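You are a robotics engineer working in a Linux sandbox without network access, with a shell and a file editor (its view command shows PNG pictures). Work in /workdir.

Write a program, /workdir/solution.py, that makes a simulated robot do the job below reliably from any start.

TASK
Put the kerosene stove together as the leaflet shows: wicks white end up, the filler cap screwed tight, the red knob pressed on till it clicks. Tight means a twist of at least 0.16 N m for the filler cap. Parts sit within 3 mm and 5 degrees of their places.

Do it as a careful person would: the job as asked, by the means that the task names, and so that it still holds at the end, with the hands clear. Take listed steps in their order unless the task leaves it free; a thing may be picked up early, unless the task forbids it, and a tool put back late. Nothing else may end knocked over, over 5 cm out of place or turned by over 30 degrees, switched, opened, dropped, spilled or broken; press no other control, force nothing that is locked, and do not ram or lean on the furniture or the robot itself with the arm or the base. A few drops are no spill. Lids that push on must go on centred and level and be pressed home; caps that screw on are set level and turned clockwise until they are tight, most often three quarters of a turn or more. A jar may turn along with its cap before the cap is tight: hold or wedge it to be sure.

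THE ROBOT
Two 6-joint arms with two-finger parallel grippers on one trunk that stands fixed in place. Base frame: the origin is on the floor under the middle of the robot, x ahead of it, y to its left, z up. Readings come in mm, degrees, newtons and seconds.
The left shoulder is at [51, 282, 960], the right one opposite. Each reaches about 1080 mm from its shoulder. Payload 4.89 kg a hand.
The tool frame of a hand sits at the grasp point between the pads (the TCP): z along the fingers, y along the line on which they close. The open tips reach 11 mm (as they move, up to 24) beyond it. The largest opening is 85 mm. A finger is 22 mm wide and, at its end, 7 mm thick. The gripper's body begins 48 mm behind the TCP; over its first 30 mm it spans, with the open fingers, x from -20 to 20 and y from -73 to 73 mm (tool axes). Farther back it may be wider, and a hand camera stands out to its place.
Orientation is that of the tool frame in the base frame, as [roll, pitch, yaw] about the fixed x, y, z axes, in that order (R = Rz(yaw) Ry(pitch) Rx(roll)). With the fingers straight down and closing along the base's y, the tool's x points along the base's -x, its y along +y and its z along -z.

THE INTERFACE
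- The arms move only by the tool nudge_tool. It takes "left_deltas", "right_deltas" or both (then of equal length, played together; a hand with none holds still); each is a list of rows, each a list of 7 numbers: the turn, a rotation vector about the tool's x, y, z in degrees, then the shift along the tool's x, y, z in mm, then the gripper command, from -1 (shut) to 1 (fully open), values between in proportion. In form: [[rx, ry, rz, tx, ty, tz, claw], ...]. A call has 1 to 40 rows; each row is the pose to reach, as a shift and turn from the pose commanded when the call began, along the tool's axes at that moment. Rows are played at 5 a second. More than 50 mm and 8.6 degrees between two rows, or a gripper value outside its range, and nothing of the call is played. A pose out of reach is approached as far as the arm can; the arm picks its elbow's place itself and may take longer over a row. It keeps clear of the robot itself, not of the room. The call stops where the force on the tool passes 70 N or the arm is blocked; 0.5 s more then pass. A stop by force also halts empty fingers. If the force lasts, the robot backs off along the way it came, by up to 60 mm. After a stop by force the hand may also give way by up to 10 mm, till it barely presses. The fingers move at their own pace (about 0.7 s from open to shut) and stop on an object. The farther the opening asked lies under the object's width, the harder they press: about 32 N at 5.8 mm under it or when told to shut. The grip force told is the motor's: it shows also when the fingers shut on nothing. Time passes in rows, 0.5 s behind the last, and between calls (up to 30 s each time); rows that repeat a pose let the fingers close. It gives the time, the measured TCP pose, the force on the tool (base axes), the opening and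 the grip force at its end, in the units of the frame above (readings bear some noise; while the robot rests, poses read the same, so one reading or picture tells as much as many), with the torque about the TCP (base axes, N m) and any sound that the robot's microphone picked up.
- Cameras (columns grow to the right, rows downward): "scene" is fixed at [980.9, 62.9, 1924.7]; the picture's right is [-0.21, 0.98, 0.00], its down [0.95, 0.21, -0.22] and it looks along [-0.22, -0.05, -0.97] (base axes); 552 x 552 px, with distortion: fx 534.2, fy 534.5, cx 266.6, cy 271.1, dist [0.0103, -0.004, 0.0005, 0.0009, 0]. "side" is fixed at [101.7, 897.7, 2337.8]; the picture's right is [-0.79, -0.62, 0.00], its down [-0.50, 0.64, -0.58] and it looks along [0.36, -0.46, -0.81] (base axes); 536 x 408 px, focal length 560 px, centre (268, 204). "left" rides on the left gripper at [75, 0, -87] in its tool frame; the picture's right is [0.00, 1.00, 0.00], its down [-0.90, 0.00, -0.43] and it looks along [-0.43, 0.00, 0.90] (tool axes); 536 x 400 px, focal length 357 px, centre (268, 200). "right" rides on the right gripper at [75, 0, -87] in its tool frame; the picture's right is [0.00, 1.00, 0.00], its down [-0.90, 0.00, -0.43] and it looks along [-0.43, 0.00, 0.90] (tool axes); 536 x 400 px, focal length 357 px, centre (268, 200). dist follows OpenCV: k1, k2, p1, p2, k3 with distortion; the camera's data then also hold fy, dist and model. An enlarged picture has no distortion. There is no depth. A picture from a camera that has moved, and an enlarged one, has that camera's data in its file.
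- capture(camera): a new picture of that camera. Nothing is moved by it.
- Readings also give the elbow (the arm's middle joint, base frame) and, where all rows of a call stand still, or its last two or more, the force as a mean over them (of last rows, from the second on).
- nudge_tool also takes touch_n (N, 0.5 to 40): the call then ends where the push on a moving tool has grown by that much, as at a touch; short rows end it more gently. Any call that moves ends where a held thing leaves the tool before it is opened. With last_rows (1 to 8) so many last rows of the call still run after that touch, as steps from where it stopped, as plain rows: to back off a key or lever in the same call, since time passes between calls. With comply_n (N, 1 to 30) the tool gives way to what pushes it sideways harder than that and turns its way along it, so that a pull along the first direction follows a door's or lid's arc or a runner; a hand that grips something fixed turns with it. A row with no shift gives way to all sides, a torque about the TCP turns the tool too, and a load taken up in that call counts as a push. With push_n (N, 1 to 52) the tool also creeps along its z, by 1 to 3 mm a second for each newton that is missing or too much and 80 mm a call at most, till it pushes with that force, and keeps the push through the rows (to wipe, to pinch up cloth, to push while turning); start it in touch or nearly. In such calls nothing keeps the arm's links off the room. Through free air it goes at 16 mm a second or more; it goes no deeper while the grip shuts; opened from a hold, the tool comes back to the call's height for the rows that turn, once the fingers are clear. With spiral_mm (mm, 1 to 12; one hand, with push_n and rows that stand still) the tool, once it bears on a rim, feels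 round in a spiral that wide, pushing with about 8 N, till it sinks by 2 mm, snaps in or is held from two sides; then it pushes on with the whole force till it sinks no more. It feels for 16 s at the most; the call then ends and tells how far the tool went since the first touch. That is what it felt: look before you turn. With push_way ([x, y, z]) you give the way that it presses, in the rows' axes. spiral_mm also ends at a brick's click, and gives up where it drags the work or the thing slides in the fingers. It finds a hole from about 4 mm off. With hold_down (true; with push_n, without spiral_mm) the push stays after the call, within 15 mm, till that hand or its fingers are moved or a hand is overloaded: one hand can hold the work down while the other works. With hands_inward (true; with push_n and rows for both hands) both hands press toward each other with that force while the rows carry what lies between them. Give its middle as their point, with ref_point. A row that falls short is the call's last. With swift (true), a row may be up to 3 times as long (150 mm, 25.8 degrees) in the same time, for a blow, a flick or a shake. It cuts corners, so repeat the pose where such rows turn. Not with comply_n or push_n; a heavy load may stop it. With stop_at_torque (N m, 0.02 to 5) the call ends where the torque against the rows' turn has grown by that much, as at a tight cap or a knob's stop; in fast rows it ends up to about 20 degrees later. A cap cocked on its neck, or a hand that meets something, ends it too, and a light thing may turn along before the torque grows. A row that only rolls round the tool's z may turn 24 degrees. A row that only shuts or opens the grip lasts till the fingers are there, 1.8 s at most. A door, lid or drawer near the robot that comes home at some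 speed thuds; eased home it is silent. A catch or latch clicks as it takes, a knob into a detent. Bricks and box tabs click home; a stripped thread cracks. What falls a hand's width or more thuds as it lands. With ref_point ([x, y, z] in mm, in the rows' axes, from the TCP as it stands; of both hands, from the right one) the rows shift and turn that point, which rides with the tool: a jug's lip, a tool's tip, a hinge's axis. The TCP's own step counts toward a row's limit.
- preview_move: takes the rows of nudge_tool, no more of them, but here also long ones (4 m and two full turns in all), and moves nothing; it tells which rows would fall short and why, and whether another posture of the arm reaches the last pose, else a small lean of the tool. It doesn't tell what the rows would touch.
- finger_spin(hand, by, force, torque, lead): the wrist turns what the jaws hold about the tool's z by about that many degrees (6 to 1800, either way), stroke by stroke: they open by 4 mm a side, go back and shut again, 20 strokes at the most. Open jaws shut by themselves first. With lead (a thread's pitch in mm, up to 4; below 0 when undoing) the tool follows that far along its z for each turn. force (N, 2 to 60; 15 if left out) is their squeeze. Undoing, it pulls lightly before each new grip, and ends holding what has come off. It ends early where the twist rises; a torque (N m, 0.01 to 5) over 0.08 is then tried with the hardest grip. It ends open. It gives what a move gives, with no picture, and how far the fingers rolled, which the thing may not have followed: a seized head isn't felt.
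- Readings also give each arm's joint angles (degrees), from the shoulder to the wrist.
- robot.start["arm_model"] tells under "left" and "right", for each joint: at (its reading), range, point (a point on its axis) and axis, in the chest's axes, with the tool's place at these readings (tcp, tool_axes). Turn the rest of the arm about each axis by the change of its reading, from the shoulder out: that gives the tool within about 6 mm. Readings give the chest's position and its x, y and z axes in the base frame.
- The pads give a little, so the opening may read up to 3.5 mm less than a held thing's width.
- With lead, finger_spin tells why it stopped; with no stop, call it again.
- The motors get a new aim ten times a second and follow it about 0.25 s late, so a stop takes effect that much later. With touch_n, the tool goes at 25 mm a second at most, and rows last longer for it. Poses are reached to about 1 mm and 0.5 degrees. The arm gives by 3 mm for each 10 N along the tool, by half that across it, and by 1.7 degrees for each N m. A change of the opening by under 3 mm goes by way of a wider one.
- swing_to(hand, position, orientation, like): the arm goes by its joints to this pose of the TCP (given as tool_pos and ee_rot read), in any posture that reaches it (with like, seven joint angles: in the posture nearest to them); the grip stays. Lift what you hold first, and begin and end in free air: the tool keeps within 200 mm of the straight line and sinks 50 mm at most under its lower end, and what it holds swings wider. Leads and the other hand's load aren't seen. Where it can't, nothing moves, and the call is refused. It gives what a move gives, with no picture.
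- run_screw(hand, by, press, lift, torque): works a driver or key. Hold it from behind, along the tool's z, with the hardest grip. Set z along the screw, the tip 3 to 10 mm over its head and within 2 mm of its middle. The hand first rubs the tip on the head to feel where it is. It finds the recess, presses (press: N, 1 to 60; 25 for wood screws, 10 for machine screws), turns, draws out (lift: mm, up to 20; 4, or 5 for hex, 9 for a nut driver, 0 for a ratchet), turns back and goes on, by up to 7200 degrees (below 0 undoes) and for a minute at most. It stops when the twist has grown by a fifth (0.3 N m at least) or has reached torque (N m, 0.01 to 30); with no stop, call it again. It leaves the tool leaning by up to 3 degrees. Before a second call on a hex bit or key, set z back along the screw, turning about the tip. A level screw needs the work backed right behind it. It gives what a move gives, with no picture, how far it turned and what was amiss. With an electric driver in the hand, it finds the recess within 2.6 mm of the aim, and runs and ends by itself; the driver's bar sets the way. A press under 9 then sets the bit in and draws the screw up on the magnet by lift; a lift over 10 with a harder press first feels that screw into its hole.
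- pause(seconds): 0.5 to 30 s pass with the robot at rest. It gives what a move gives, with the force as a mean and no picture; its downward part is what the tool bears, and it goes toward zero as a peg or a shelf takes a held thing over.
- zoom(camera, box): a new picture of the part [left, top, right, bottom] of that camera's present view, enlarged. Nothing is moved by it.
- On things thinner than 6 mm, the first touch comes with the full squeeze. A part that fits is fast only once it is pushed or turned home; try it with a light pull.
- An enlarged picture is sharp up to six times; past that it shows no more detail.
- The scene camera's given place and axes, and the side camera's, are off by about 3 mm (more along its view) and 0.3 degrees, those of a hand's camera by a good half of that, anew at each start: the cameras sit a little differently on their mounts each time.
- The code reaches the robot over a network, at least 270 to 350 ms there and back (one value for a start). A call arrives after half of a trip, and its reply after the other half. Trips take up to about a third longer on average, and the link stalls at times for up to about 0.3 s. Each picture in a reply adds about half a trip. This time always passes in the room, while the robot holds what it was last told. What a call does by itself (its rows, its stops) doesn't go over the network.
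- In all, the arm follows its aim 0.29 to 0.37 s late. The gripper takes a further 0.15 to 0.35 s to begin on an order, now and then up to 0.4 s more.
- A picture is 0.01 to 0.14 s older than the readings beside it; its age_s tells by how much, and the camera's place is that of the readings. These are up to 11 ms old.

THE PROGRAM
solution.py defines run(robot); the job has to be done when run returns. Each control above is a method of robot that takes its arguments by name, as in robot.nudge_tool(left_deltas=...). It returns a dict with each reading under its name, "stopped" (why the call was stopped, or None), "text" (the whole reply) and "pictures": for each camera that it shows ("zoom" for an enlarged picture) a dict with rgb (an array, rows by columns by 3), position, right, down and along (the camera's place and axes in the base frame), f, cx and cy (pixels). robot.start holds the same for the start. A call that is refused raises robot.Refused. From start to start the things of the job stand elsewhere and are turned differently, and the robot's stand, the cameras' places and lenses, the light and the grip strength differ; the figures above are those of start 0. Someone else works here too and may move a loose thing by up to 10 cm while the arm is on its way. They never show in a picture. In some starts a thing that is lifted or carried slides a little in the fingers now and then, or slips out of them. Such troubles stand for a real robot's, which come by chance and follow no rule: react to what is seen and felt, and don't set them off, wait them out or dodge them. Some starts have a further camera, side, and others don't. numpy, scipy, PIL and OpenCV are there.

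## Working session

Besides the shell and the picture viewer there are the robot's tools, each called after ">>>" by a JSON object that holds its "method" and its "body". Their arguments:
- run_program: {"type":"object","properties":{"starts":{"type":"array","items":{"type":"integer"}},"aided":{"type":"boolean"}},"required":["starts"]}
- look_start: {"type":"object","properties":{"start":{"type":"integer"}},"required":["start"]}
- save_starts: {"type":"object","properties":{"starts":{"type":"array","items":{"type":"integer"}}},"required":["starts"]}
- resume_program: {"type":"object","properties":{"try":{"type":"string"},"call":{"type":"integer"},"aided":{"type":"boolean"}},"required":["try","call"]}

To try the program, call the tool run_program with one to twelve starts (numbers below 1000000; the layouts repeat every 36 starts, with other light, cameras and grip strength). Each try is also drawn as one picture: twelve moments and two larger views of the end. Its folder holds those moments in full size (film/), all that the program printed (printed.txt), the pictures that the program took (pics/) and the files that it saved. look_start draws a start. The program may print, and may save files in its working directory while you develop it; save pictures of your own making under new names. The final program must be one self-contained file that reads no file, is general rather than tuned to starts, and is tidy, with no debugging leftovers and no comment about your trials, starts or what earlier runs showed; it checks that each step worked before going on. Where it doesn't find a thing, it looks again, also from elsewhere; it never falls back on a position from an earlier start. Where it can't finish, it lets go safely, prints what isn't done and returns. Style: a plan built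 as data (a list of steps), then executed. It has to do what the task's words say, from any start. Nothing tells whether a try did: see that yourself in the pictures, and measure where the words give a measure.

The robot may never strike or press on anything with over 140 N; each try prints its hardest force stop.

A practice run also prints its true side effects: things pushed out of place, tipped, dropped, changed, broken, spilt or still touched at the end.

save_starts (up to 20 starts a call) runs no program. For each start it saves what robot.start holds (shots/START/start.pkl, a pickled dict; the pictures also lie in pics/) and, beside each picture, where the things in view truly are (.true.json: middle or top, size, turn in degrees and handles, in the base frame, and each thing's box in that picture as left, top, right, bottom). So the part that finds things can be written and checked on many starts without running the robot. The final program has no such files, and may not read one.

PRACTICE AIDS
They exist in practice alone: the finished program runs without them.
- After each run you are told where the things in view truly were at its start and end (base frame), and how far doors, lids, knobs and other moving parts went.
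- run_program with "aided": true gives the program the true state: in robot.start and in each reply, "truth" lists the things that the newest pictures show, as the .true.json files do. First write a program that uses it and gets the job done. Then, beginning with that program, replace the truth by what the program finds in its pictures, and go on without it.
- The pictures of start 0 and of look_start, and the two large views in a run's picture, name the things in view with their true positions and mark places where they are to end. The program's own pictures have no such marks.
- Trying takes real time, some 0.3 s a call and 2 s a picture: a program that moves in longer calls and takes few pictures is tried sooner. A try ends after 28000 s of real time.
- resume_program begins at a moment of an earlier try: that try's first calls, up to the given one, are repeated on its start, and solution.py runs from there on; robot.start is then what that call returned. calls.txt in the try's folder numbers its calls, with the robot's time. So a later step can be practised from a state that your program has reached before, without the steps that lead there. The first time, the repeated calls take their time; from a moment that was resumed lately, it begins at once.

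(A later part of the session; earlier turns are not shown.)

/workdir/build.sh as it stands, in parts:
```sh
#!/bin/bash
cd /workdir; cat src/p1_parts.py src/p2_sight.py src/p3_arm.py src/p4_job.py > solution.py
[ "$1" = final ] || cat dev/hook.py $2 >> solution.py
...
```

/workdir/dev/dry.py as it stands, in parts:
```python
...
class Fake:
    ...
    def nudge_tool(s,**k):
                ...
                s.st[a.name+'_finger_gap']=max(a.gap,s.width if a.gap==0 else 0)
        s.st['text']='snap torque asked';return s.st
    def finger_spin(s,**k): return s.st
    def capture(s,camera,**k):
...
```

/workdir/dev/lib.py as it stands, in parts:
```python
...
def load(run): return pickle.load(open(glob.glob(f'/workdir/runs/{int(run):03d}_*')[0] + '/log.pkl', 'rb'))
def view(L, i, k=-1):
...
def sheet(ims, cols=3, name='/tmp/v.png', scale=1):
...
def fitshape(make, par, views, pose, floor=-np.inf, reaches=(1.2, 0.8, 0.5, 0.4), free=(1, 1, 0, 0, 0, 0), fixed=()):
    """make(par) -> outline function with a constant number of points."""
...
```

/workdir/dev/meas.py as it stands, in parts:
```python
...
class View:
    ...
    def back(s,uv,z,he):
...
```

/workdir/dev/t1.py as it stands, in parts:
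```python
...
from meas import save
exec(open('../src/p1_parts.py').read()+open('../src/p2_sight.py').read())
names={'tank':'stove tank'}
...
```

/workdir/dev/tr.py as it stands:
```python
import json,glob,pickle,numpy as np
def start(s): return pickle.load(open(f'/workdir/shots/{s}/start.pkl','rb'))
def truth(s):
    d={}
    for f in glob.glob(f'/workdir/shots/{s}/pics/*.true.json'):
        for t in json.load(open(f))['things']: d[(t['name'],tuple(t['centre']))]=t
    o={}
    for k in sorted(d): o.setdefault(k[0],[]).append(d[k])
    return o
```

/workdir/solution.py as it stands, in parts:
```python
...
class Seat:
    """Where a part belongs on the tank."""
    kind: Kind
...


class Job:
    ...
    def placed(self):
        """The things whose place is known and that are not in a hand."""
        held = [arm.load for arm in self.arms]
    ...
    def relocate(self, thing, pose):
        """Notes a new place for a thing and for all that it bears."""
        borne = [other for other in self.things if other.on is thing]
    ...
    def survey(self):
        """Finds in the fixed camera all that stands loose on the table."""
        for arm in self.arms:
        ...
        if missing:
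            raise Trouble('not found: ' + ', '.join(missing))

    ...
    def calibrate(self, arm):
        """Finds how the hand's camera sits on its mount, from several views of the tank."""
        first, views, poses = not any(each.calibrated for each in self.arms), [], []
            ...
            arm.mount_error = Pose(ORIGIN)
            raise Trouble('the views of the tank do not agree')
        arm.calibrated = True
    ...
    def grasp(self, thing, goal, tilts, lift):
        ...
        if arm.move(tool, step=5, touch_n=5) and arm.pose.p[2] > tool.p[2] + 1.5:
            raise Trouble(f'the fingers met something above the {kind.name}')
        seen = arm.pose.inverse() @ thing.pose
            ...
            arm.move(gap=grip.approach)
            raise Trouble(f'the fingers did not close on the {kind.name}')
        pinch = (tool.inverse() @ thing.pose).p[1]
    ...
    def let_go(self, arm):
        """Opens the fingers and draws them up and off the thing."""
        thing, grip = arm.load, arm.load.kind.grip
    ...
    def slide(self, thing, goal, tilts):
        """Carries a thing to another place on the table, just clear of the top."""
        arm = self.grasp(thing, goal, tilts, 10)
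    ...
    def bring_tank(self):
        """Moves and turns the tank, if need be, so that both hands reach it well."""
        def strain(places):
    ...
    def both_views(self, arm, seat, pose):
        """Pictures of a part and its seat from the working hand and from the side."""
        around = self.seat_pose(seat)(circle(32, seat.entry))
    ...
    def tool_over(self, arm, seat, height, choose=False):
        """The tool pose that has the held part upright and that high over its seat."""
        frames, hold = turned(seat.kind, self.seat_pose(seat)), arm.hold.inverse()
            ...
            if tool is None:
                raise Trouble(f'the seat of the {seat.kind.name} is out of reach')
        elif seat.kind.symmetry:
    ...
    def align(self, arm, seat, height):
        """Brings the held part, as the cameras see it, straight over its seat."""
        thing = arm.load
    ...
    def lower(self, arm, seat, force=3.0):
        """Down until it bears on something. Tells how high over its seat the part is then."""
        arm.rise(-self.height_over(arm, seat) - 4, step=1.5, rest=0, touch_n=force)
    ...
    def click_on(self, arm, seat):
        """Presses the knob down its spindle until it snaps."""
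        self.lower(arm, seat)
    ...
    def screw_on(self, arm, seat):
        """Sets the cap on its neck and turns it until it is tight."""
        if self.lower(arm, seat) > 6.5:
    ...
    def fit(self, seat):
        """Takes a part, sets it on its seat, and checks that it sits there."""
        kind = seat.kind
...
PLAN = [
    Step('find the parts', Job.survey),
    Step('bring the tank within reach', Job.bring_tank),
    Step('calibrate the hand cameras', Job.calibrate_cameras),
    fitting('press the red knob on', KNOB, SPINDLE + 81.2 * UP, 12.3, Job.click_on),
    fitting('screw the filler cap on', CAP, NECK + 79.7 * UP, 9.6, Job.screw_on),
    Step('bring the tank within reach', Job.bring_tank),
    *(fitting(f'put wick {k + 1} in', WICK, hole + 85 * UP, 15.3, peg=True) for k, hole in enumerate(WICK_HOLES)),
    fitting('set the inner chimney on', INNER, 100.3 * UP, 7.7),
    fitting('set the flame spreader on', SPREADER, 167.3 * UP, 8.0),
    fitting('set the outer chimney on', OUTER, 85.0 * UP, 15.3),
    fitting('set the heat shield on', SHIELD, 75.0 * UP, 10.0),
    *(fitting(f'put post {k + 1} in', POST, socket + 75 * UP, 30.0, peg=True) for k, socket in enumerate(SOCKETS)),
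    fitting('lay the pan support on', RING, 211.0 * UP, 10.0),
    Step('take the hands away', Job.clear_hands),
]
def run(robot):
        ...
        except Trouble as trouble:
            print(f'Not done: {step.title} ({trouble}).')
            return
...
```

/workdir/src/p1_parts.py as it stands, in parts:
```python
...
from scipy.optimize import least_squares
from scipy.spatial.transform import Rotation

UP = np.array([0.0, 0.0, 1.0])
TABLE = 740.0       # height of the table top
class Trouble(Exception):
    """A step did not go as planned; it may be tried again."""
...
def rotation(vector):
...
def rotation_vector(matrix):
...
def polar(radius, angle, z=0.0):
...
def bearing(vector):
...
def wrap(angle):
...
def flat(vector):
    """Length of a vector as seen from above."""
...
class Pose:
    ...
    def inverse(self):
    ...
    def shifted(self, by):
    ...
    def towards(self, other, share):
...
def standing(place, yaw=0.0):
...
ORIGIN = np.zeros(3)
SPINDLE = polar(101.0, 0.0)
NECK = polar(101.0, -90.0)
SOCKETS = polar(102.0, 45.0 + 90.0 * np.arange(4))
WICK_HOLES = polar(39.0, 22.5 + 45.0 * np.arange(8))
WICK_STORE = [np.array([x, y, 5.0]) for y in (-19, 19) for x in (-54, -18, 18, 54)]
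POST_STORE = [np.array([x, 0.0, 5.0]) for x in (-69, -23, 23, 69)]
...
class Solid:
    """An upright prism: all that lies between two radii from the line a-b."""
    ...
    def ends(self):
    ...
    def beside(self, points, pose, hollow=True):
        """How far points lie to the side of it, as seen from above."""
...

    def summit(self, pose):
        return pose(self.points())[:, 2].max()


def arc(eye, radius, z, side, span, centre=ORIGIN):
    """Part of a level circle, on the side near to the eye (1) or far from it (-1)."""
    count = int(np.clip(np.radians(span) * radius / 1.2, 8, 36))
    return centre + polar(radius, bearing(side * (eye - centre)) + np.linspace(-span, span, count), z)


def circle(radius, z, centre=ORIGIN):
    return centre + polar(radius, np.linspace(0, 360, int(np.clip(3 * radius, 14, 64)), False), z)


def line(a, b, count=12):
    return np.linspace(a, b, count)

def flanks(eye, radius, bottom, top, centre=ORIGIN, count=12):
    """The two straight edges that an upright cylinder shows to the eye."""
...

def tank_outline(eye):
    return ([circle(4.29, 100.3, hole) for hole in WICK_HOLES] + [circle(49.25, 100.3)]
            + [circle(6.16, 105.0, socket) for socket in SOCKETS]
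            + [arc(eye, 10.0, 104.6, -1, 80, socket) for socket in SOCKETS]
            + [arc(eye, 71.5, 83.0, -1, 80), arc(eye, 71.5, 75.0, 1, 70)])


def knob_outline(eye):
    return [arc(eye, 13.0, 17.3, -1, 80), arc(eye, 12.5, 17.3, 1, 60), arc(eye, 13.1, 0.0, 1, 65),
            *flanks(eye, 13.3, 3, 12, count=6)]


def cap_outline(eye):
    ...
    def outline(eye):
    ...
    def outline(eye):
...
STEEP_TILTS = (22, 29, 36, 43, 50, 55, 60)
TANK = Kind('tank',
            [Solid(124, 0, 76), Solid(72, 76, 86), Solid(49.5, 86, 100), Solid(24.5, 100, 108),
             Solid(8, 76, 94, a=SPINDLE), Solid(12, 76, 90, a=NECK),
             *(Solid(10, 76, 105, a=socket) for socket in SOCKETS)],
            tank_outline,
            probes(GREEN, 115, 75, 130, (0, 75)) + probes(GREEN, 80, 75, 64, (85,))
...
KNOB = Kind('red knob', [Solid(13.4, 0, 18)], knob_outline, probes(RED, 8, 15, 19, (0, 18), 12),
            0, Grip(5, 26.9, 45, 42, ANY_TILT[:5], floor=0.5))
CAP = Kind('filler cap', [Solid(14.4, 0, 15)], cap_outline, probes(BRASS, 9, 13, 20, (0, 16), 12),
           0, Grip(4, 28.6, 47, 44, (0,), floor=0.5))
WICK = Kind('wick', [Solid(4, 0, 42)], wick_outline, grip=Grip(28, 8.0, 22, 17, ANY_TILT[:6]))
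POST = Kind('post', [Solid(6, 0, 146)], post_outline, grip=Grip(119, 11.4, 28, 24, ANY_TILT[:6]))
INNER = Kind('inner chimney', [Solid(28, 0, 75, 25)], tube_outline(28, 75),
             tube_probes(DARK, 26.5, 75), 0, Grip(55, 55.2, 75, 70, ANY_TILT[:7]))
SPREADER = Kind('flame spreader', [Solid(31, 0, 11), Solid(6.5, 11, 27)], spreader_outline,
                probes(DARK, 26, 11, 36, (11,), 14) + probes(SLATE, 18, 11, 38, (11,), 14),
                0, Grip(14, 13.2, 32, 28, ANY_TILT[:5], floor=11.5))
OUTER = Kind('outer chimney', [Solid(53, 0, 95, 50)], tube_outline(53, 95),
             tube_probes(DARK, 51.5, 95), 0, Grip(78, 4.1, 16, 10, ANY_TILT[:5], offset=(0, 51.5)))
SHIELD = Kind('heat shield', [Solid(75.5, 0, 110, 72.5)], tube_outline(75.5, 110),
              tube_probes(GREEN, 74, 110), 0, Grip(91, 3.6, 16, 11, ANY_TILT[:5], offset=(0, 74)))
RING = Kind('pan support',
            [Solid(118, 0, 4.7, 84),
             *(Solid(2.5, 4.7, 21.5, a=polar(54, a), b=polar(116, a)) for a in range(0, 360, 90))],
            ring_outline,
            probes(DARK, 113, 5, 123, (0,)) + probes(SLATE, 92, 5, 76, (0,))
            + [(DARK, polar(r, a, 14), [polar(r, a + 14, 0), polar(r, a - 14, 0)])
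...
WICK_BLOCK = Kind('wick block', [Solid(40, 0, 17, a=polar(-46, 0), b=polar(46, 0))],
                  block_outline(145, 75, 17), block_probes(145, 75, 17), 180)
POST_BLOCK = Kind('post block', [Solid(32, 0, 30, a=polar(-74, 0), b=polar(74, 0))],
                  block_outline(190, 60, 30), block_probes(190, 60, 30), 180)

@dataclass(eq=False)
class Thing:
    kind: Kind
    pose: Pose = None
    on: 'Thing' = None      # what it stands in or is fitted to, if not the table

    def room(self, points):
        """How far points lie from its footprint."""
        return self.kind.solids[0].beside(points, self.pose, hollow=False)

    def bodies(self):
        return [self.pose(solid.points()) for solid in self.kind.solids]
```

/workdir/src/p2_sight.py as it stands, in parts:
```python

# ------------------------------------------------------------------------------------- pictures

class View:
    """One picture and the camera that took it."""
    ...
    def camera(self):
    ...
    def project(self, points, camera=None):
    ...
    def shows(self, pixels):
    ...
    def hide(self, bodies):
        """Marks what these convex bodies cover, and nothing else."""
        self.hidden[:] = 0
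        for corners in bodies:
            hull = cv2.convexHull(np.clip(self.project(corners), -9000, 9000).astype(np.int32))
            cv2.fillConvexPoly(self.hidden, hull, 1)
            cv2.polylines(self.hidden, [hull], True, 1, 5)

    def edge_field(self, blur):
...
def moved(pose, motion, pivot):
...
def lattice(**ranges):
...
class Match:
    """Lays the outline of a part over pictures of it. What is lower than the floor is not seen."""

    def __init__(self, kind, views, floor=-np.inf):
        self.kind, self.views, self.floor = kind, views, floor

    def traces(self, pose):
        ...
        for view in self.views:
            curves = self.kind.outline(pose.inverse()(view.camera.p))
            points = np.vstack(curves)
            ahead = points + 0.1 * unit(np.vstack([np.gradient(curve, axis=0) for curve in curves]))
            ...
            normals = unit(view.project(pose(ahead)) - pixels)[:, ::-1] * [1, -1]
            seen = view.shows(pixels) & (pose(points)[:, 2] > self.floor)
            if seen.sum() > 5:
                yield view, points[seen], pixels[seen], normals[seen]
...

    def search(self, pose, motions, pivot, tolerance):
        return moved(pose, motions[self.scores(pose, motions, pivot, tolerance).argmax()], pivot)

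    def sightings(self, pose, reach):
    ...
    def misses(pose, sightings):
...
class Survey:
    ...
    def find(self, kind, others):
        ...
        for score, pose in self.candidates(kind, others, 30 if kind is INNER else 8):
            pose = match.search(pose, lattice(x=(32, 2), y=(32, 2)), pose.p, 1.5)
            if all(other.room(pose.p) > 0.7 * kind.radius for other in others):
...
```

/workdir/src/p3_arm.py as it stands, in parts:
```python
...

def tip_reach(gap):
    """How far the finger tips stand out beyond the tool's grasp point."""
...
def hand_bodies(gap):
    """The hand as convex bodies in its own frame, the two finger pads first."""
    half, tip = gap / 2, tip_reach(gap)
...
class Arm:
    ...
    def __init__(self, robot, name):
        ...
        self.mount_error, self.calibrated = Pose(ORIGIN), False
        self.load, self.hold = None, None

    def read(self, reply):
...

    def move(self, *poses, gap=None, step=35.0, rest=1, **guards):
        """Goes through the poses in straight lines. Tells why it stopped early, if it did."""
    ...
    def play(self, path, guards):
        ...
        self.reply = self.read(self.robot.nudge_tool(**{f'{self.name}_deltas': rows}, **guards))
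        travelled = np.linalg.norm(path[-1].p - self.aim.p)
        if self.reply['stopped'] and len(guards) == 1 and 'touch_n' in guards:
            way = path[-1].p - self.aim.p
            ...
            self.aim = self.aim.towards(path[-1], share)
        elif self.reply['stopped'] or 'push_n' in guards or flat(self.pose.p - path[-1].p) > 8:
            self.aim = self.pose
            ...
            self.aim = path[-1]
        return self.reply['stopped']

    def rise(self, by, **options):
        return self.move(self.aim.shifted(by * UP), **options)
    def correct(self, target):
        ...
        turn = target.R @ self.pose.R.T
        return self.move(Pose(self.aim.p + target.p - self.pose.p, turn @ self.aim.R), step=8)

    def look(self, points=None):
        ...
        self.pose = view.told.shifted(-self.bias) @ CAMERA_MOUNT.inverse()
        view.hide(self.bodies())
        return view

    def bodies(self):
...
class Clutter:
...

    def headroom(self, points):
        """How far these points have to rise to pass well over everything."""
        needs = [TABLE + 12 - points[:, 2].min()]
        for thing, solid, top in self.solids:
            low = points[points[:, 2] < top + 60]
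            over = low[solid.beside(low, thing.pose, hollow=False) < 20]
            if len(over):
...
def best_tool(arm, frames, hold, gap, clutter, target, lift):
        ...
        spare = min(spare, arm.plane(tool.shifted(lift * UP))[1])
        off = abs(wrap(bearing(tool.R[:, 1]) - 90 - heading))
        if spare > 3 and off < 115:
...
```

View /tmp/v.png

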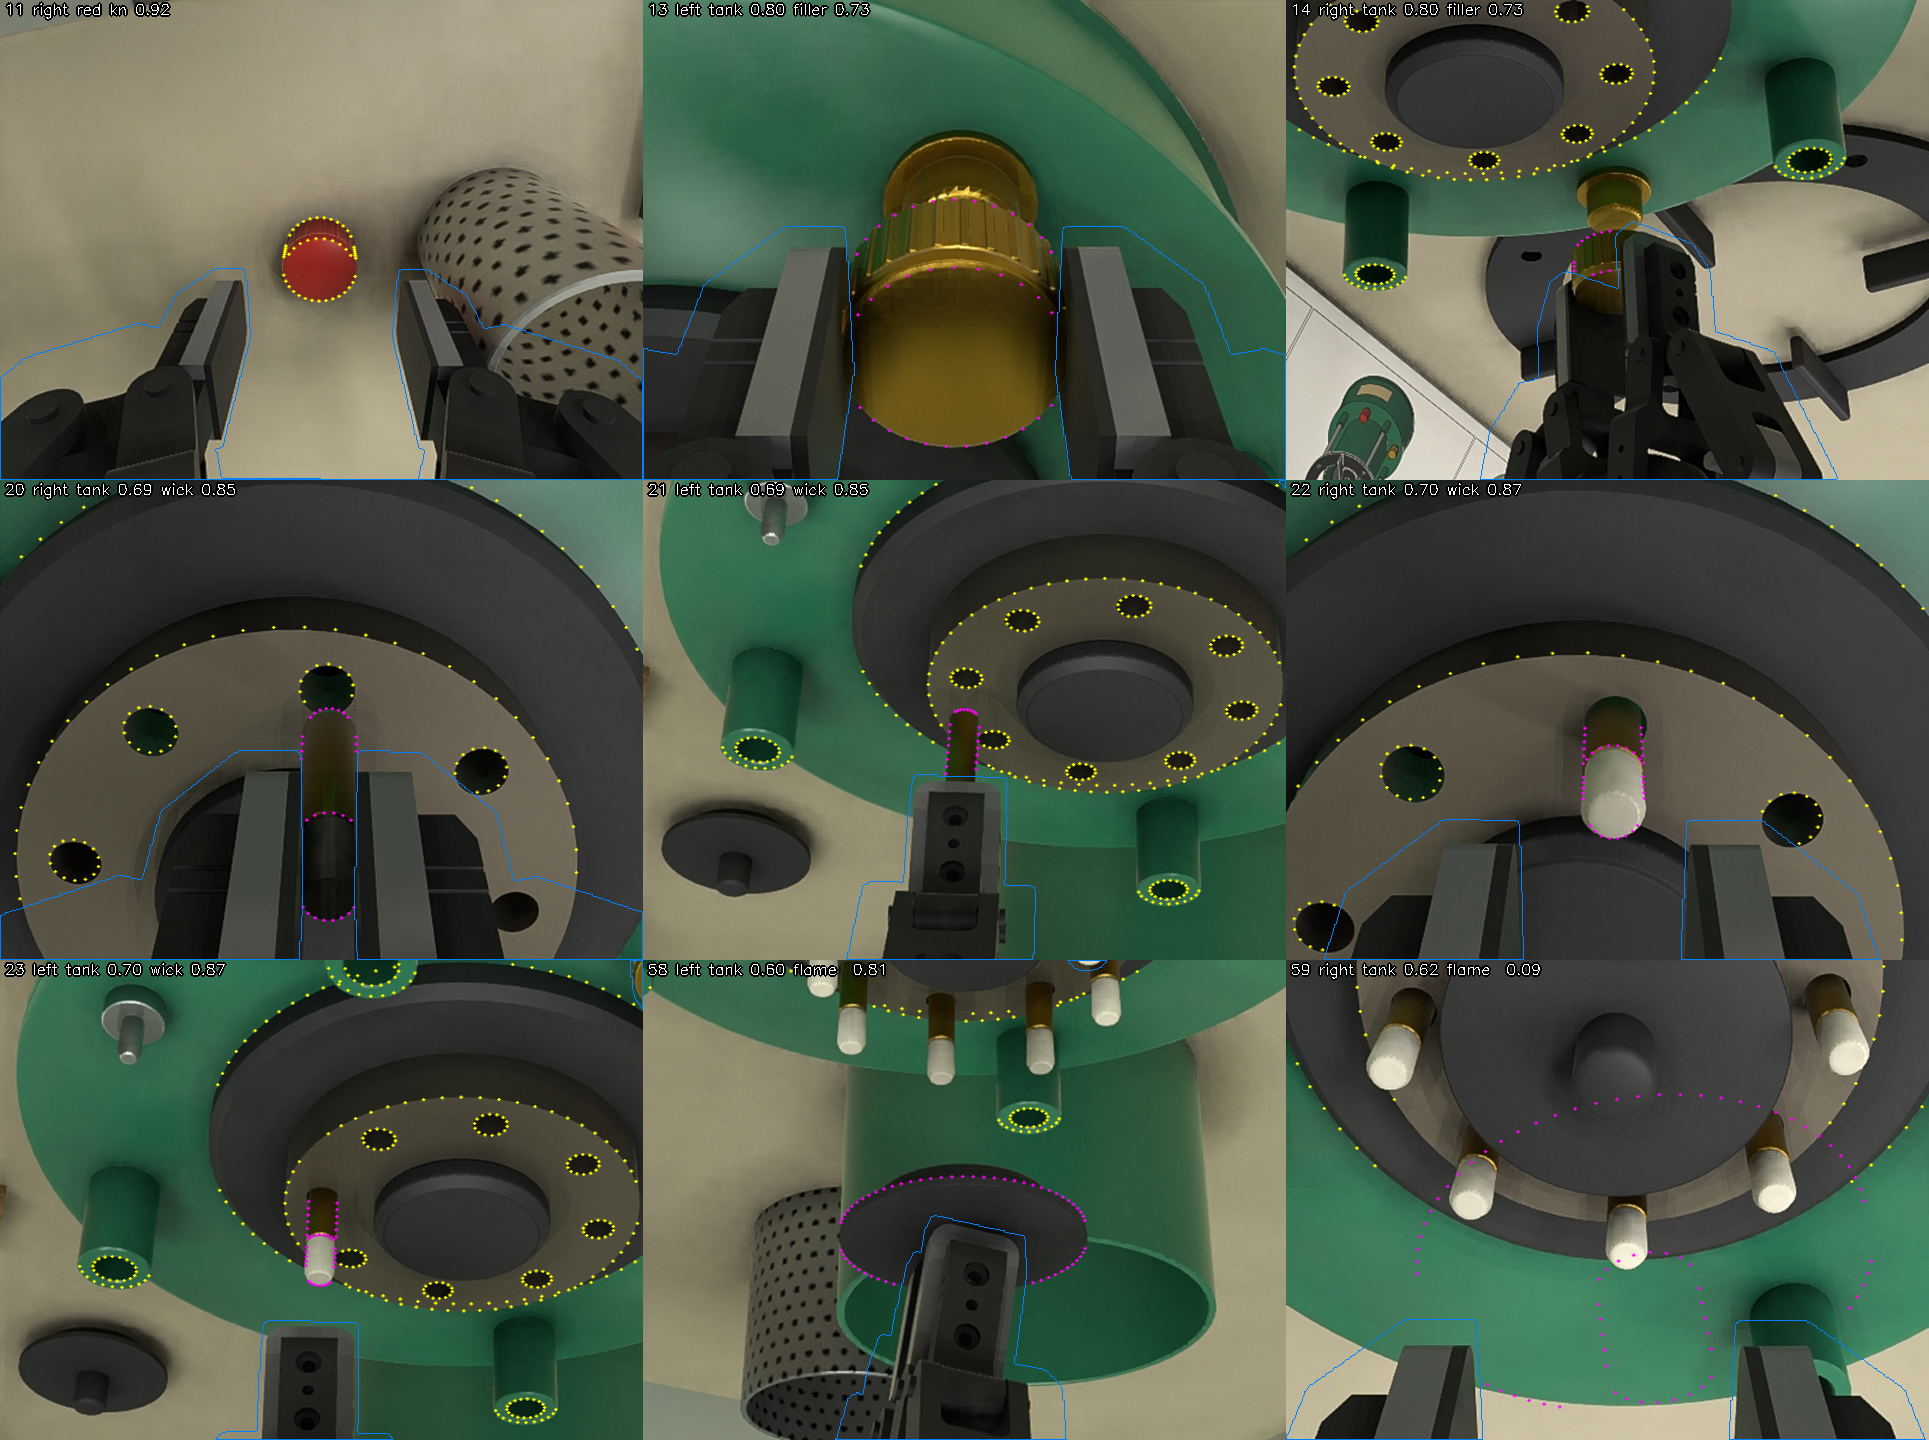

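```bash
cd /workdir/dev; cat > s3.py <<'EOF'
from lib import *
def arc(eye, radius, z, side, span, centre=ORIGIN): return centre + polar(radius, bearing(side * (eye - centre)) + np.linspace(-span, span, 24), z)
L = load(17)
V = [view(L, j) for j in (1,3,5,6,8,10)]
p = standing([841.1,45.3,740],176.7)
def tank(p): return lambda e: [arc(e,p['r1'],p['z1'],-1,80), arc(e,p['r2'],0,1,60), arc(e,p['rn'],p['zn'],1,80,NECK), arc(e,p['rc'],p['zc'],-1,60,SPINDLE), arc(e,p['rc'],75,1,70,SPINDLE),
    *[c for s in SOCKETS for c in [*flanks(e,p['rs'],79,101,s,6), arc(e,p['rs'],p['zs'],1,60,s)]], arc(e,p['rb'],p['zb'],-1,80), arc(e,p['rb2'],100.3,1,70)]
par=dict(r1=120, z1=73, r2=124, rn=12, zn=75, rc=8, zc=81.5, rs=10, zs=75, rb=24, zb=107.5, rb2=24.5)
sheet(fitshape(tank, par, V, p, free=(0,0,0,0,0,0), reaches=(3,2,1.2,.8,.5)),3)
EOF
python s3.py
```

```text
{'r1': 124.39, 'z1': 73.66, 'r2': 124.1, 'rn': 11.9, 'zn': 75.54, 'rc': 7.7, 'zc': 82.03, 'rs': 10.25, 'zs': 75.75, 'rb': 24.06, 'zb': 106.2, 'rb2': 24.22} [841.1  45.3 740. ] lean 0.0 yaw 176.7 support [np.float64(0.73), np.float64(0.92), np.float64(0.9), np.float64(0.9), np.float64(0.91), np.float64(0.9)]
```

View /tmp/v.png

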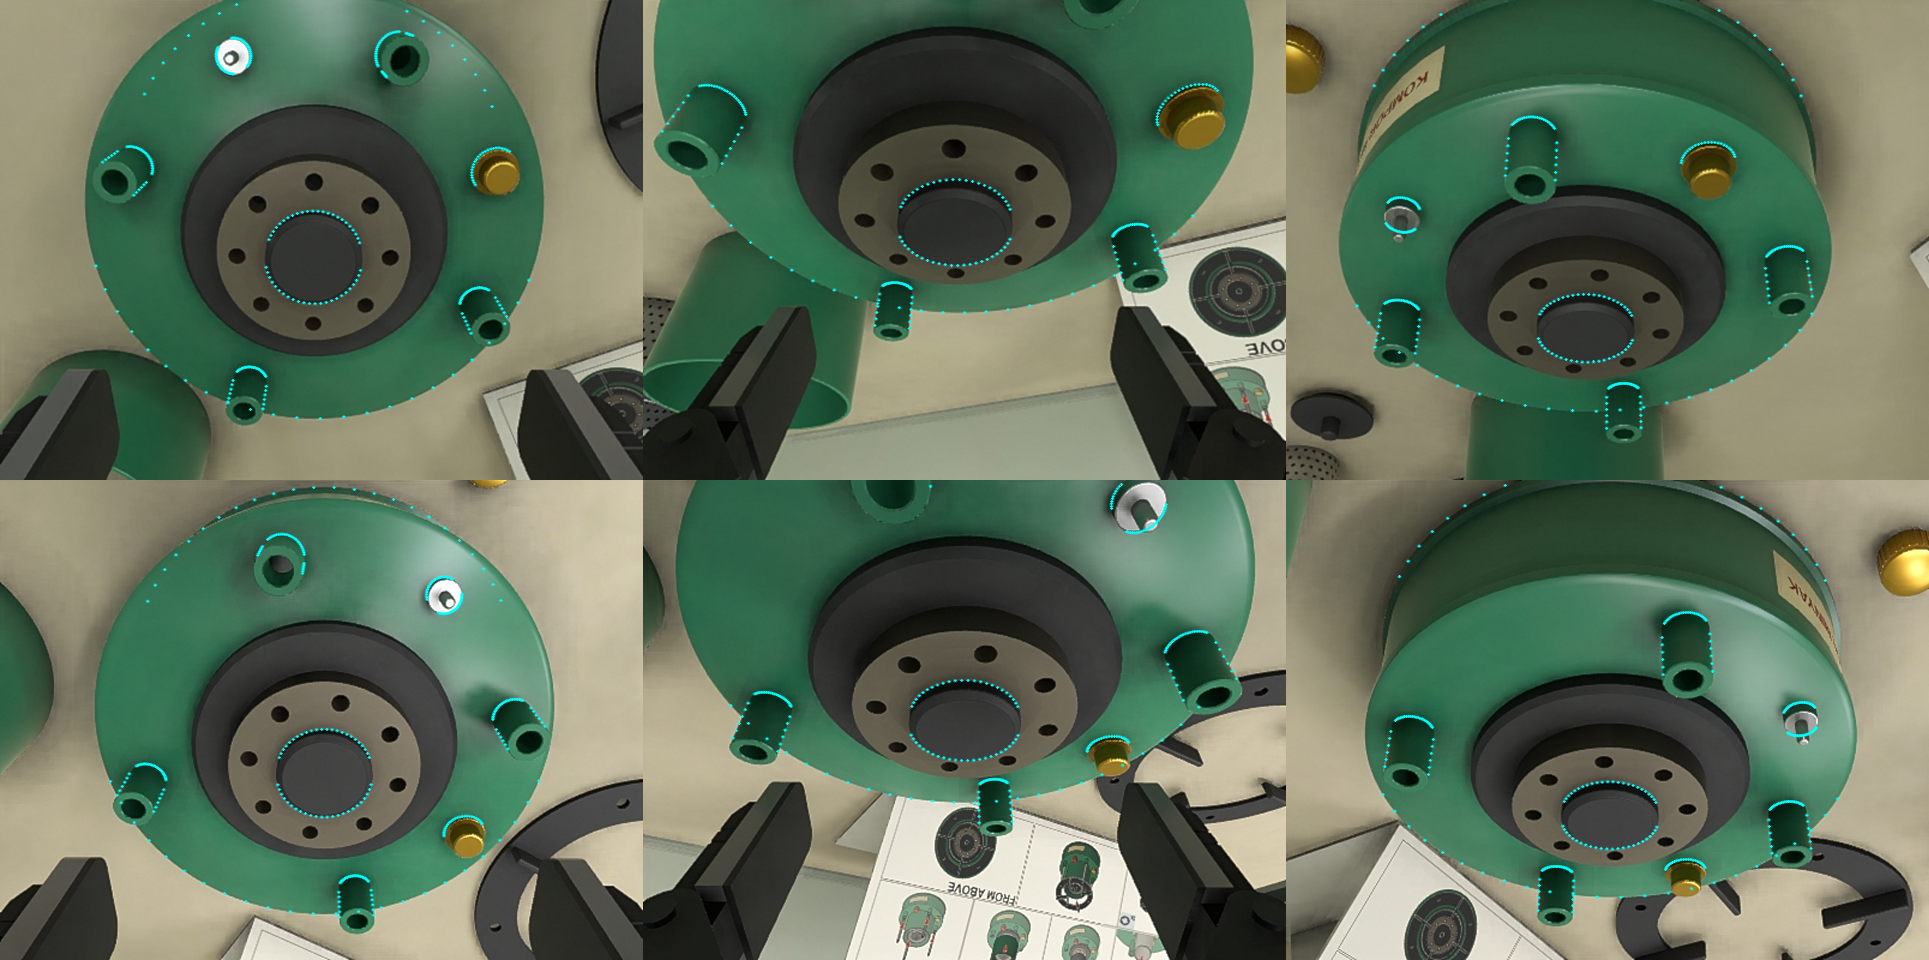

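```bash
cd /workdir; cp -r src /tmp/src_v1; python - <<'EOF'
s=open('src/p1_parts.py').read()
s=s.replace('''    def summit(self, pose):
        return pose(self.points())[:, 2].max()
''','''    def summit(self, pose):
        return pose(self.points())[:, 2].max()

    def covers(self, eye, points, margin):
        """Which points it hides from the eye, if it is wider by the margin (all in its frame)."""
        rays = points - eye + 1e-6
        levels = np.array([[self.bottom + 1.0], [self.top - 1.0]])
        enter, leave = np.sort(np.clip((levels - eye[2]) / rays[:, 2], 0, 1), 0)[..., None]
        a, b = self.ends()
        centres = np.linspace(a, b, int(flat(b - a) / self.outer) + 1)[:, None]
        first, span = (eye + enter * rays - centres)[..., :2], ((leave - enter) * rays)[:, :2]
        share = np.clip(-(first * span).sum(-1) / np.maximum((span * span).sum(-1), 1e-9), 0, 1)
        nearest, farthest = flat(first + share[..., None] * span), np.maximum(flat(first), flat(first + span))
        crosses = (nearest < self.outer + margin) & (farthest > self.inner - margin)
        return crosses.any(0) & (leave > enter)[:, 0]
''')
a=s.index("def tank_outline(eye):"); b=s.index("def knob_outline(")
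s=s[:a]+'''def tank_outline(eye):
    curves = [circle(4.29, 100.3, hole) for hole in WICK_HOLES]
    for socket in SOCKETS:
        curves += [circle(6.16, 105.0, socket), arc(eye, 10.0, 104.6, -1, 80, socket),
                   arc(eye, 10.2, 75.7, 1, 60, socket), *flanks(eye, 10.2, 79, 101, socket, 6)]
    return curves + [circle(49.25, 100.3), arc(eye, 71.5, 83.0, -1, 80), arc(eye, 71.5, 75.0, 1, 70),
                     arc(eye, 124.4, 73.7, -1, 80), arc(eye, 124.1, 0.0, 1, 60),
                     arc(eye, 24.1, 106.2, -1, 80), arc(eye, 11.9, 75.5, 1, 80, NECK),
                     arc(eye, 7.7, 75.0, 1, 70, SPINDLE)]


'''+s[b:]
s=s.replace("[Solid(124, 0, 76), Solid(72, 76, 86), Solid(49.5, 86, 100), Solid(24.5, 100, 108),\n             Solid(8, 76, 94, a=SPINDLE), Solid(12, 76, 90, a=NECK),\n             *(Solid(10, 76, 105, a=socket) for socket in SOCKETS)]",
"[Solid(124, 0, 75), Solid(71, 73, 84), Solid(49.5, 82, 100), Solid(24.5, 98, 108),\n             Solid(4, 73, 94, a=SPINDLE), Solid(10, 73, 90, a=NECK),\n             *(Solid(10, 73, 105, a=socket) for socket in SOCKETS)]")
a=s.index("@dataclass(eq=False)\nclass Thing:")
s=s[:a]+'''@dataclass(eq=False)
class Thing:
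    kind: Kind
    pose: Pose = None       # None while it is not known where it is
    on: 'Thing' = None      # what it stands in or is fitted to, if not the table
    seat: 'Seat' = None     # the seat that it was picked for

    def room(self, points):
        """How far points lie from its footprint."""
        return self.kind.solids[0].beside(points, self.pose, hollow=False)

    def covers(self, eye, points, margin):
        inward = self.pose.inverse()
        eye, points = inward(eye), inward(points)
        return np.any([solid.covers(eye, points, margin) for solid in self.kind.solids], 0)
'''
open('src/p1_parts.py','w').write(s)

s=open('src/p2_sight.py').read()
s=s.replace('''        """Marks what these convex bodies cover, and nothing else."""
        self.hidden[:] = 0
        for corners in bodies:
            hull = cv2.convexHull(np.clip(self.project(corners), -9000, 9000).astype(np.int32))
            cv2.fillConvexPoly(self.hidden, hull, 1)
            cv2.polylines(self.hidden, [hull], True, 1, 5)
''','''        """Marks what these convex bodies cover."""
        for corners in bodies:
            if self.camera.inverse()(corners)[:, 2].min() > 20:
                hull = cv2.convexHull(self.project(corners).astype(np.int32))
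                cv2.fillConvexPoly(self.hidden, hull, 1)
                cv2.polylines(self.hidden, [hull], True, 1, 5)
''')
s=s.replace('''    """Lays the outline of a part over pictures of it. What is lower than the floor is not seen."""

    def __init__(self, kind, views, floor=-np.inf):
        self.kind, self.views, self.floor = kind, views, floor
''','''    """Lays the outline of a part over pictures of it, in which other things may cover it."""

    def __init__(self, kind, views, others=()):
        self.kind, self.views, self.others = kind, views, others
''')
s=s.replace('''            curves = self.kind.outline(pose.inverse()(view.camera.p))
''','''            eye = view.camera.p
            curves = self.kind.outline(pose.inverse()(eye))
''')
s=s.replace('''            seen = view.shows(pixels) & (pose(points)[:, 2] > self.floor)
''','''            seen = view.shows(pixels) & ~Thing(self.kind, pose).covers(eye, pose(points), -1.0)
            for other in self.others:
                seen &= ~other.covers(eye, pose(points), 0.8)
''')
s=s.replace('''    def search(self, pose, motions, pivot, tolerance):
        return moved(pose, motions[self.scores(pose, motions, pivot, tolerance).argmax()], pivot)
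''','''    def search(self, poses, motions, pivot, tolerance):
        """The best that the motions make of any of the poses."""
        scores = np.array([self.scores(pose, motions, pivot, tolerance) for pose in poses])
        start, motion = np.unravel_index(scores.argmax(), scores.shape)
        return moved(poses[start], motions[motion], pivot)

    def extent(self, pose):
        """How many points of the outline are in sight."""
        return sum(len(points) for _, points, _, _ in self.traces(pose))
''')
s=s.replace("match.search(pose, lattice(x=(32, 2)","match.search([pose], lattice(x=(32, 2)")
open('src/p2_sight.py','w').write(s)

s=open('src/p3_arm.py').read()
s=s.replace('''def tip_reach(gap):''','''def heading_of(tool):
    return wrap(bearing(tool.R[:, 1]) - 90)


def between(start, goal, share):
    """A tool pose on the way from one to another; the wrist never takes the way round the back."""
    turn = heading_of(goal) - heading_of(start)
    straight = start.towards(Pose(goal.p, rotation(-turn * UP) @ goal.R), share)
    return Pose(straight.p, rotation(share * turn * UP) @ straight.R)


def tip_reach(gap):''')
s=s.replace("self.load, self.hold = None, None\n","self.load, self.hold, self.source = None, None, None\n")
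s=s.replace('''    def move(self, *poses,''','''    def raised(self, tool, level):
        """The tool pose lifted to that level, or as near to it as the arm reaches."""
        lifts = np.linspace(max(level - tool.p[2], 0), 0, 16)
        return tool.shifted(next((z for z in lifts if self.plane(tool.shifted(z * UP))[1] > 5), 0) * UP)

    def move(self, *poses,''')
s=s.replace('''        travelled = np.linalg.norm(path[-1].p - self.aim.p)
        if self.reply['stopped'] and len(guards) == 1 and 'touch_n' in guards:''','''        travelled, stopped = np.linalg.norm(path[-1].p - self.aim.p), self.reply['stopped']
        if not stopped and 'push_n' not in guards and flat(self.pose.p - path[-1].p) > 8:
            stopped, self.aim = 'out of reach', self.pose
        elif stopped and list(guards) == ['touch_n']:''')
s=s.replace("elif self.reply['stopped'] or 'push_n' in guards or flat(self.pose.p - path[-1].p) > 8:","elif stopped or 'push_n' in guards:")
s=s.replace('''        return self.reply['stopped']

    def rise''','''        self.check_load()
        return stopped

    def check_load(self):
        if self.load and self.opening < 0.5 * self.load.kind.grip.width:
            thing, self.load = self.load, None
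            thing.pose = thing.on = None
            raise Trouble(f'the {thing.kind.name} slipped out of the fingers')

    def rise''')
s=s.replace('''        view.hide(self.bodies())
        return view
''','''        view.hide(self.bodies()[:5])
        return view
''')
s=s.replace('''"""The hand as convex bodies in its own frame, the two finger pads first."""''','''"""The hand as convex bodies in its own frame: two pads, two links, the palm, then the rest."""''')
s=s.replace('''    def headroom(self, points):
        """How far these points have to rise to pass well over everything."""''','''    def headroom(self, points, margin):
        """How far these points have to rise to pass over everything within the margin."""''').replace("hollow=False) < 20]","hollow=False) < margin]").replace("low = points[points[:, 2] < top + 60]","low = points[points[:, 2] < top + 150]")
s=s.replace("off = abs(wrap(bearing(tool.R[:, 1]) - 90 - heading))","off = abs(wrap(heading_of(tool) - heading))")
open('src/p3_arm.py','w').write(s)
EOF
cat > src/p4_job.py <<'EOF'

# -------------------------------------------------------------------------------------- the job

@dataclass(frozen=True, eq=False)
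class Seat:
    """Where a part belongs on the tank."""
    kind: Kind
    place: np.ndarray           # of its foot, in the tank's frame
    entry: float                # how much higher its foot meets the seat's edge
    fasten: Callable            # brings it home from there, and tells whether it got there


class Job:
    LOOSE = (TANK, SHIELD, RING, WICK_BLOCK, POST_BLOCK, KNOB, CAP, SPREADER, OUTER, INNER)
    STORES = {WICK_BLOCK: (WICK, WICK_STORE), POST_BLOCK: (POST, POST_STORE)}
    TRIES = 5

    def __init__(self, robot):
        self.robot = robot
        self.arms = [Arm(robot, 'left'), Arm(robot, 'right')]
        self.edge, self.scene_error, self.doubted = None, np.zeros(3), set()
        self.things = [Thing(kind) for kind in self.LOOSE]
        self.tank = self.things[0]
        for block in self.things[:]:
            kind, places = self.STORES.get(block.kind, (None, []))
            block.pose = standing(ORIGIN) if places else None
            self.things += [Thing(kind, standing(place), block) for place in places]

    def attempt(self, step):
        """Does a step; after each trouble it looks at the table anew and goes on from there."""
        self.doubted.clear()
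        for tries in range(self.TRIES):
            try:
                if tries:
                    self.recover()
                step.action(self, *step.arguments)
                return True
            except (Trouble, self.robot.Refused) as trouble:
                print(f'{step.title}: {trouble}')
        return False

    def recover(self):
        for arm in self.arms:
            if arm.load and arm.load.seat is None:
                self.set_down(arm)
        self.survey()

    def give_up(self):
        """Puts what is held back where it came from, and takes the hands away."""
        for arm in self.arms:
            try:
                if arm.load:
                    self.travel(arm, arm.source)
                    self.set_down(arm)
                self.park(arm)
            except (Trouble, self.robot.Refused) as trouble:
                print(f'letting go: {trouble}')

    # -- what is where

    def other(self, arm):
        return self.arms[arm is self.arms[0]]

    def placed(self, but=None):
        """The things whose place is known and that are not in a hand."""
        away = [arm.load for arm in self.arms if arm.load] + [but] * bool(but)
        return [thing for thing in self.things if thing.pose and thing not in away and thing.on not in away]

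    def relocate(self, thing, pose):
        """Notes a new place for a thing and for all that it bears."""
        for other in self.things:
            if other.on is thing:
                other.pose = pose @ thing.pose.inverse() @ other.pose
        thing.pose = pose

    def seat_pose(self, seat):
        return self.tank.pose @ standing(seat.place)

    # -- getting about

    def travel(self, arm, goal, gap=None):
        """Goes up and across until it is over the goal, high over all that stands near the way."""
        other, start, gap = self.other(arm), arm.aim, gap or arm.gap
        count = 2 + int(max(flat(goal.p - start.p) / 30, abs(heading_of(goal) - heading_of(start)) / 7))
        way = [between(start, goal, share) for share in np.linspace(0, 1, count)]
        crossing = arm.side * (goal.p[1] - other.pose.p[1]) < 100
        if not other.load and (crossing or min(flat(pose.p - other.pose.p) for pose in way[count // 2:]) < 175):
            self.park(other)
        points = np.vstack(hand_points(round(arm.opening if arm.load else max(gap, arm.gap))))
        if arm.load:
            points = np.vstack([points, arm.hold(arm.load.kind.points())])
        clutter = Clutter(self.placed())
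        level = max(pose.p[2] + clutter.headroom(pose(points), 120) for pose in way)
        way = [arm.raised(pose, level) for pose in way]
        if any(clutter.headroom(pose(points), 6) > 11 for pose in way[2:-2]):
            raise Trouble(f'the {arm.name} hand does not reach high enough')
        arm.go(way[0], step=30, rest=0)
        arm.go(*way[1:], gap=gap, step=45)

    def descend(self, arm, goal):
        """Comes down slowly, ready to stop at a touch."""
        if np.linalg.norm(goal.p - arm.aim.p) > 1:
            arm.go(goal, step=5, touch_n=4)

    def park(self, arm):
        if flat(arm.aim.p - arm.parking().p) > 20:
            self.travel(arm, arm.parking())

    def watch(self, arm):
        """Takes the idle hand to where its camera sees the stove from the side, clear of the other."""
        other = self.other(arm)
        busy = np.vstack(hand_points(round(other.opening)))
        busy = np.vstack([other.pose.shifted(z * UP)(busy) for z in (0, -60, -120)])
        for distance in range(450, 700, 50):
            axes = tool_axes(-60 * arm.side, 33)
            goal = Pose(self.tank.pose.p + 150 * UP - axes @ CAMERA_MOUNT([0, 0, distance]), axes)
            if cdist(busy, goal(hand_points(85)[0])).min() > 50:
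                break
        if np.linalg.norm(arm.aim.p - goal.p) > 25:
            self.travel(arm, goal, gap=85)

    # -- seeing

    def look(self, arm, points=None):
        view = arm.look(points)
        view.hide(self.other(arm).bodies())
        return view

    def match(self, thing, views):
        for arm in self.arms:
            if arm.load:
                self.relocate(arm.load, arm.pose @ arm.hold)
        others = [other for other in self.things
                  if other.pose and other is not thing and flat(other.pose.p - thing.pose.p) < 400]
        return Match(thing.kind, views, others)

    def survey(self):
        """Finds in the fixed camera all that stands loose on the table."""
        for arm in self.arms:
            self.park(arm)
        view = View(self.robot.capture(camera='scene')['pictures']['scene'])
        view.told = view.told.shifted(-self.scene_error)
        survey, found, missing = Survey(view), [], []
        self.edge = survey.edge
        for thing in self.things:
            if thing.on is None and thing.kind in self.LOOSE and all(thing is not arm.load for arm in self.arms):
                score, pose = survey.find(thing.kind, found)
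                if score < 0.55:
                    missing.append(thing.kind.name)
                    continue
                if thing.kind.symmetry == 180 and abs(wrap(pose.yaw - thing.pose.yaw)) > 90:
                    pose = pose @ standing(ORIGIN, 180)
                self.relocate(thing, pose)
                found.append(thing)
        if missing:
            raise Trouble('not found: ' + ', '.join(missing))

    def locate_standing(self, match, pose, reach):
        """Fits a thing that stands flat on the table, up to so far from where it is expected."""
        turn = 4 if match.kind.symmetry else 0
        pose = match.search([pose], lattice(x=(reach, 1.5), y=(reach, 1.5), rz=(turn, 1)), pose.p, 1.0)
        return match.refine(pose, (3, 3, 0, 0, 0, turn / 2), pose.p)

    def locate_stored(self, match, pose):
        """Fits a wick or a post that leans in its hole."""
        lean = np.degrees(6 / match.kind.height)
        pose = match.search([pose], lattice(rx=(lean, lean / 8), ry=(lean, lean / 8)), pose.p, 0.7)
        return match.refine(pose, (0.5, 0.5, 0, 2, 2, 0), pose.p, (1.2, 0.6))

    def locate_free(self, match, pose, pivot, tool=None):
        """Fits all freedoms of a part. If it is not near the pose, it may have slid in the tool."""
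        kind = match.kind
        lean = np.degrees(1.5 / max(kind.height, kind.radius, 30))
        searches = [([pose], lattice()),
                    ([pose], lattice(x=(3, 1.5), y=(3, 1.5), z=(12, 1.5), rx=(5 * lean, lean), ry=(5 * lean, lean)))]
        if tool:
            swings = [moved(pose, np.r_[0, 0, 0, angle * tool.R[:, 1]], pivot)
                      for angle in np.arange(-30, 30, 1.5 * lean)]
            slides = lattice(x=(12, 1.5), z=(21, 1.5))[:, :3] @ tool.R.T
            searches.append((swings, np.hstack([slides, 0 * slides])))
        best = (-1.0, pose)
        for (poses, motions), enough in zip(searches, (0.72, 0.6, 0)):
            fit = match.refine(match.search(poses, motions, pivot, 1.0),
                               (3, 3, 3, 3, 3, 2 * bool(kind.symmetry)), pivot, (1.5, 0.8, 0.5))
            best = max(best, (match.support(fit), fit), key=lambda entry: entry[0])
            if best[0] > enough:
                break
        return best[1]

    def measure(self, thing, views, reach=12):
        """Notes where exactly a thing is. Tells whether it was seen."""
        match, holder = self.match(thing, views), next((arm for arm in self.arms if arm.load is thing), None)
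        if holder:
            pose = self.locate_free(match, thing.pose, holder.pose([0, 0, 15]), holder.pose)
        elif thing.on is self.tank:
            pose = self.locate_free(match, thing.pose, thing.pose.p)
        elif thing.on:
            pose = self.locate_stored(match, thing.pose)
        else:
            pose = self.locate_standing(match, thing.pose, reach)
        if match.support(pose) < 0.45:
            return False
        self.relocate(thing, pose)
        if holder:
            holder.hold = holder.pose.inverse() @ pose
        return True

    def confirm(self, thing, views, reach=12):
        if not self.measure(thing, views, reach):
            raise Trouble(f'the {thing.kind.name} is not where it was expected')

    def check_neighbours(self, target, view):
        """Makes sure that nothing near the target has been moved, as far as the picture shows."""
        for thing in self.placed(but=target.on or target):
            if thing.on is None and thing not in self.doubted and thing.room(target.pose.p) < 220:
                match = self.match(thing, [view])
                if match.extent(thing.pose) > 30:
                    if match.support(self.locate_standing(match, thing.pose, 9)) < 0.35:
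                        self.doubted.add(thing)
                        raise Trouble(f'the {thing.kind.name} seems to have been moved')

    def calibrate(self, arm):
        """Finds how the hand's camera sits on its mount, from several views of the tank."""
        first, matches, poses = not any(each.calibrated for each in self.arms), [], []
        self.park(self.other(arm))
        for stand in ((300, 0, 0), (215, -50, 0), (195, 0, 25), (215, 50, 0), None):
            if stand:
                self.travel(arm, arm.viewpoint(self.tank.pose.p + 100 * UP, *stand), gap=85)
            else:
                self.watch(arm)
            match = self.match(self.tank, [self.look(arm, self.tank.pose(circle(124, 100)))])
            pose = self.locate_standing(match, poses[0] if poses else self.tank.pose, 9 if poses else 27)
            poses.append(match.refine(pose, (3, 3, 3, 0.5, 0.5, 2), pose.p + 100 * UP))
            matches.append(match)
            if match.support(poses[-1]) < 0.5:
                raise Trouble('the tank is not where it was expected')
        start, amounts = standing([*poses[0].p[:2], TABLE], poses[0].yaw), np.zeros(9)

        def apply(x):
            arm.mount_error = Pose(3 * x[:3], rotation(0.3 * x[3:6]))
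            return moved(start, np.array([*(10 * x[6:8]), 0, 0, 0, 2 * x[8]]), start.p)

        for reach in (1.0, 0.8, 0.6):
            sightings = [seen for match, pose in zip(matches, poses) for seen in match.sightings(pose, reach)]
            amounts = least_squares(lambda x: np.append(Match.misses(apply(x), sightings), 0.7 * x),
                                    amounts, loss='soft_l1' if reach == 1 else 'cauchy', f_scale=0.4).x
            poses = [apply(amounts)] * len(matches)
        if min(match.support(poses[0]) for match in matches) < 0.6:
            arm.mount_error = Pose(ORIGIN)
            raise Trouble('the views of the tank do not agree')
        arm.calibrated = True
        if first:
            self.scene_error = self.tank.pose.p - poses[0].p
            for thing in self.placed():
                thing.pose = thing.pose.shifted(-self.scene_error)
        self.relocate(self.tank, poses[0])

    def calibrate_cameras(self):
        for arm in sorted(self.arms, key=lambda arm: flat(self.tank.pose.p - arm.base)):
            if not arm.calibrated:
                self.calibrate(arm)

    # -- taking things up and putting them down

    def plan_grasp(self, thing, goal, tilts, lift, arms=None, without=None):
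        """The arm, tool pose and tilt that suit both a thing's place and its goal, or None."""
        kind, best = thing.kind, (np.inf, None)
        things = self.placed(but=without)
        clutter, at_goal = Clutter(things), Clutter([other for other in things if other is not thing])
        for arm in arms or self.arms:
            for tilt, hold in holds(kind, tilts):
                cost = 0.3 * tilt + 0.02 * flat(thing.pose.p - arm.base)
                if cost > best[0]:
                    break
                frames = turned(kind, thing.pose)
                if kind is TANK:
                    frames = [frame for frame in frames if np.isfinite(best_tool(
                        arm, [goal @ thing.pose.inverse() @ frame], hold, 50, clutter, thing, lift)[0])]
                else:
                    above = max(thing.pose.p[2] + lift - goal.p[2], 0)
                    cost += best_tool(arm, turned(kind, goal), hold, kind.grip.release, at_goal, thing, above)[0]
                more, tool = best_tool(arm, frames, hold, kind.grip.approach, clutter, thing, min(lift, 130))
                if cost + more < best[0]:
                    best = cost + more, (arm, tool, tilt)
        return best[1] if best[0] < 130 else None

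    def grasp(self, thing, goal, tilts, lift):
        """Looks at a thing from above and from close by, then grips it. Gives the arm that holds it."""
        kind, grip = thing.kind, thing.kind.grip
        plan = self.plan_grasp(thing, goal, tilts, lift)
        if plan is None:
            raise Trouble(f'there is no way to grip the {kind.name}')
        arm, tool, tilt = plan
        hover = max(kind.height - grip.tips, 0) + 22
        self.travel(arm, tool.shifted(hover * UP), gap=grip.approach)
        for _ in range(2):
            view = self.look(arm)
            for each in filter(None, (thing.on, thing)):
                self.confirm(each, [view])
            self.check_neighbours(thing, view)
            tool = (self.plan_grasp(thing, goal, [tilt], lift, [arm]) or plan)[1]
            if abs(heading_of(tool) - heading_of(arm.aim)) > 12 or flat(tool.p - arm.aim.p) > 15:
                self.travel(arm, tool.shifted(hover * UP))
            if arm.aim.p[2] < tool.p[2] + hover + 10:
                break
            self.descend(arm, tool.shifted(hover * UP))
        stopped = arm.move(tool.shifted((hover - 12) * UP), tool, step=5, touch_n=4)
        if stopped and arm.pose.p[2] > tool.p[2] + 1.5:
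            raise Trouble(f'the fingers met something above the {kind.name}')
        seen = arm.pose.inverse() @ thing.pose
        arm.move(gap=0, rest=2)
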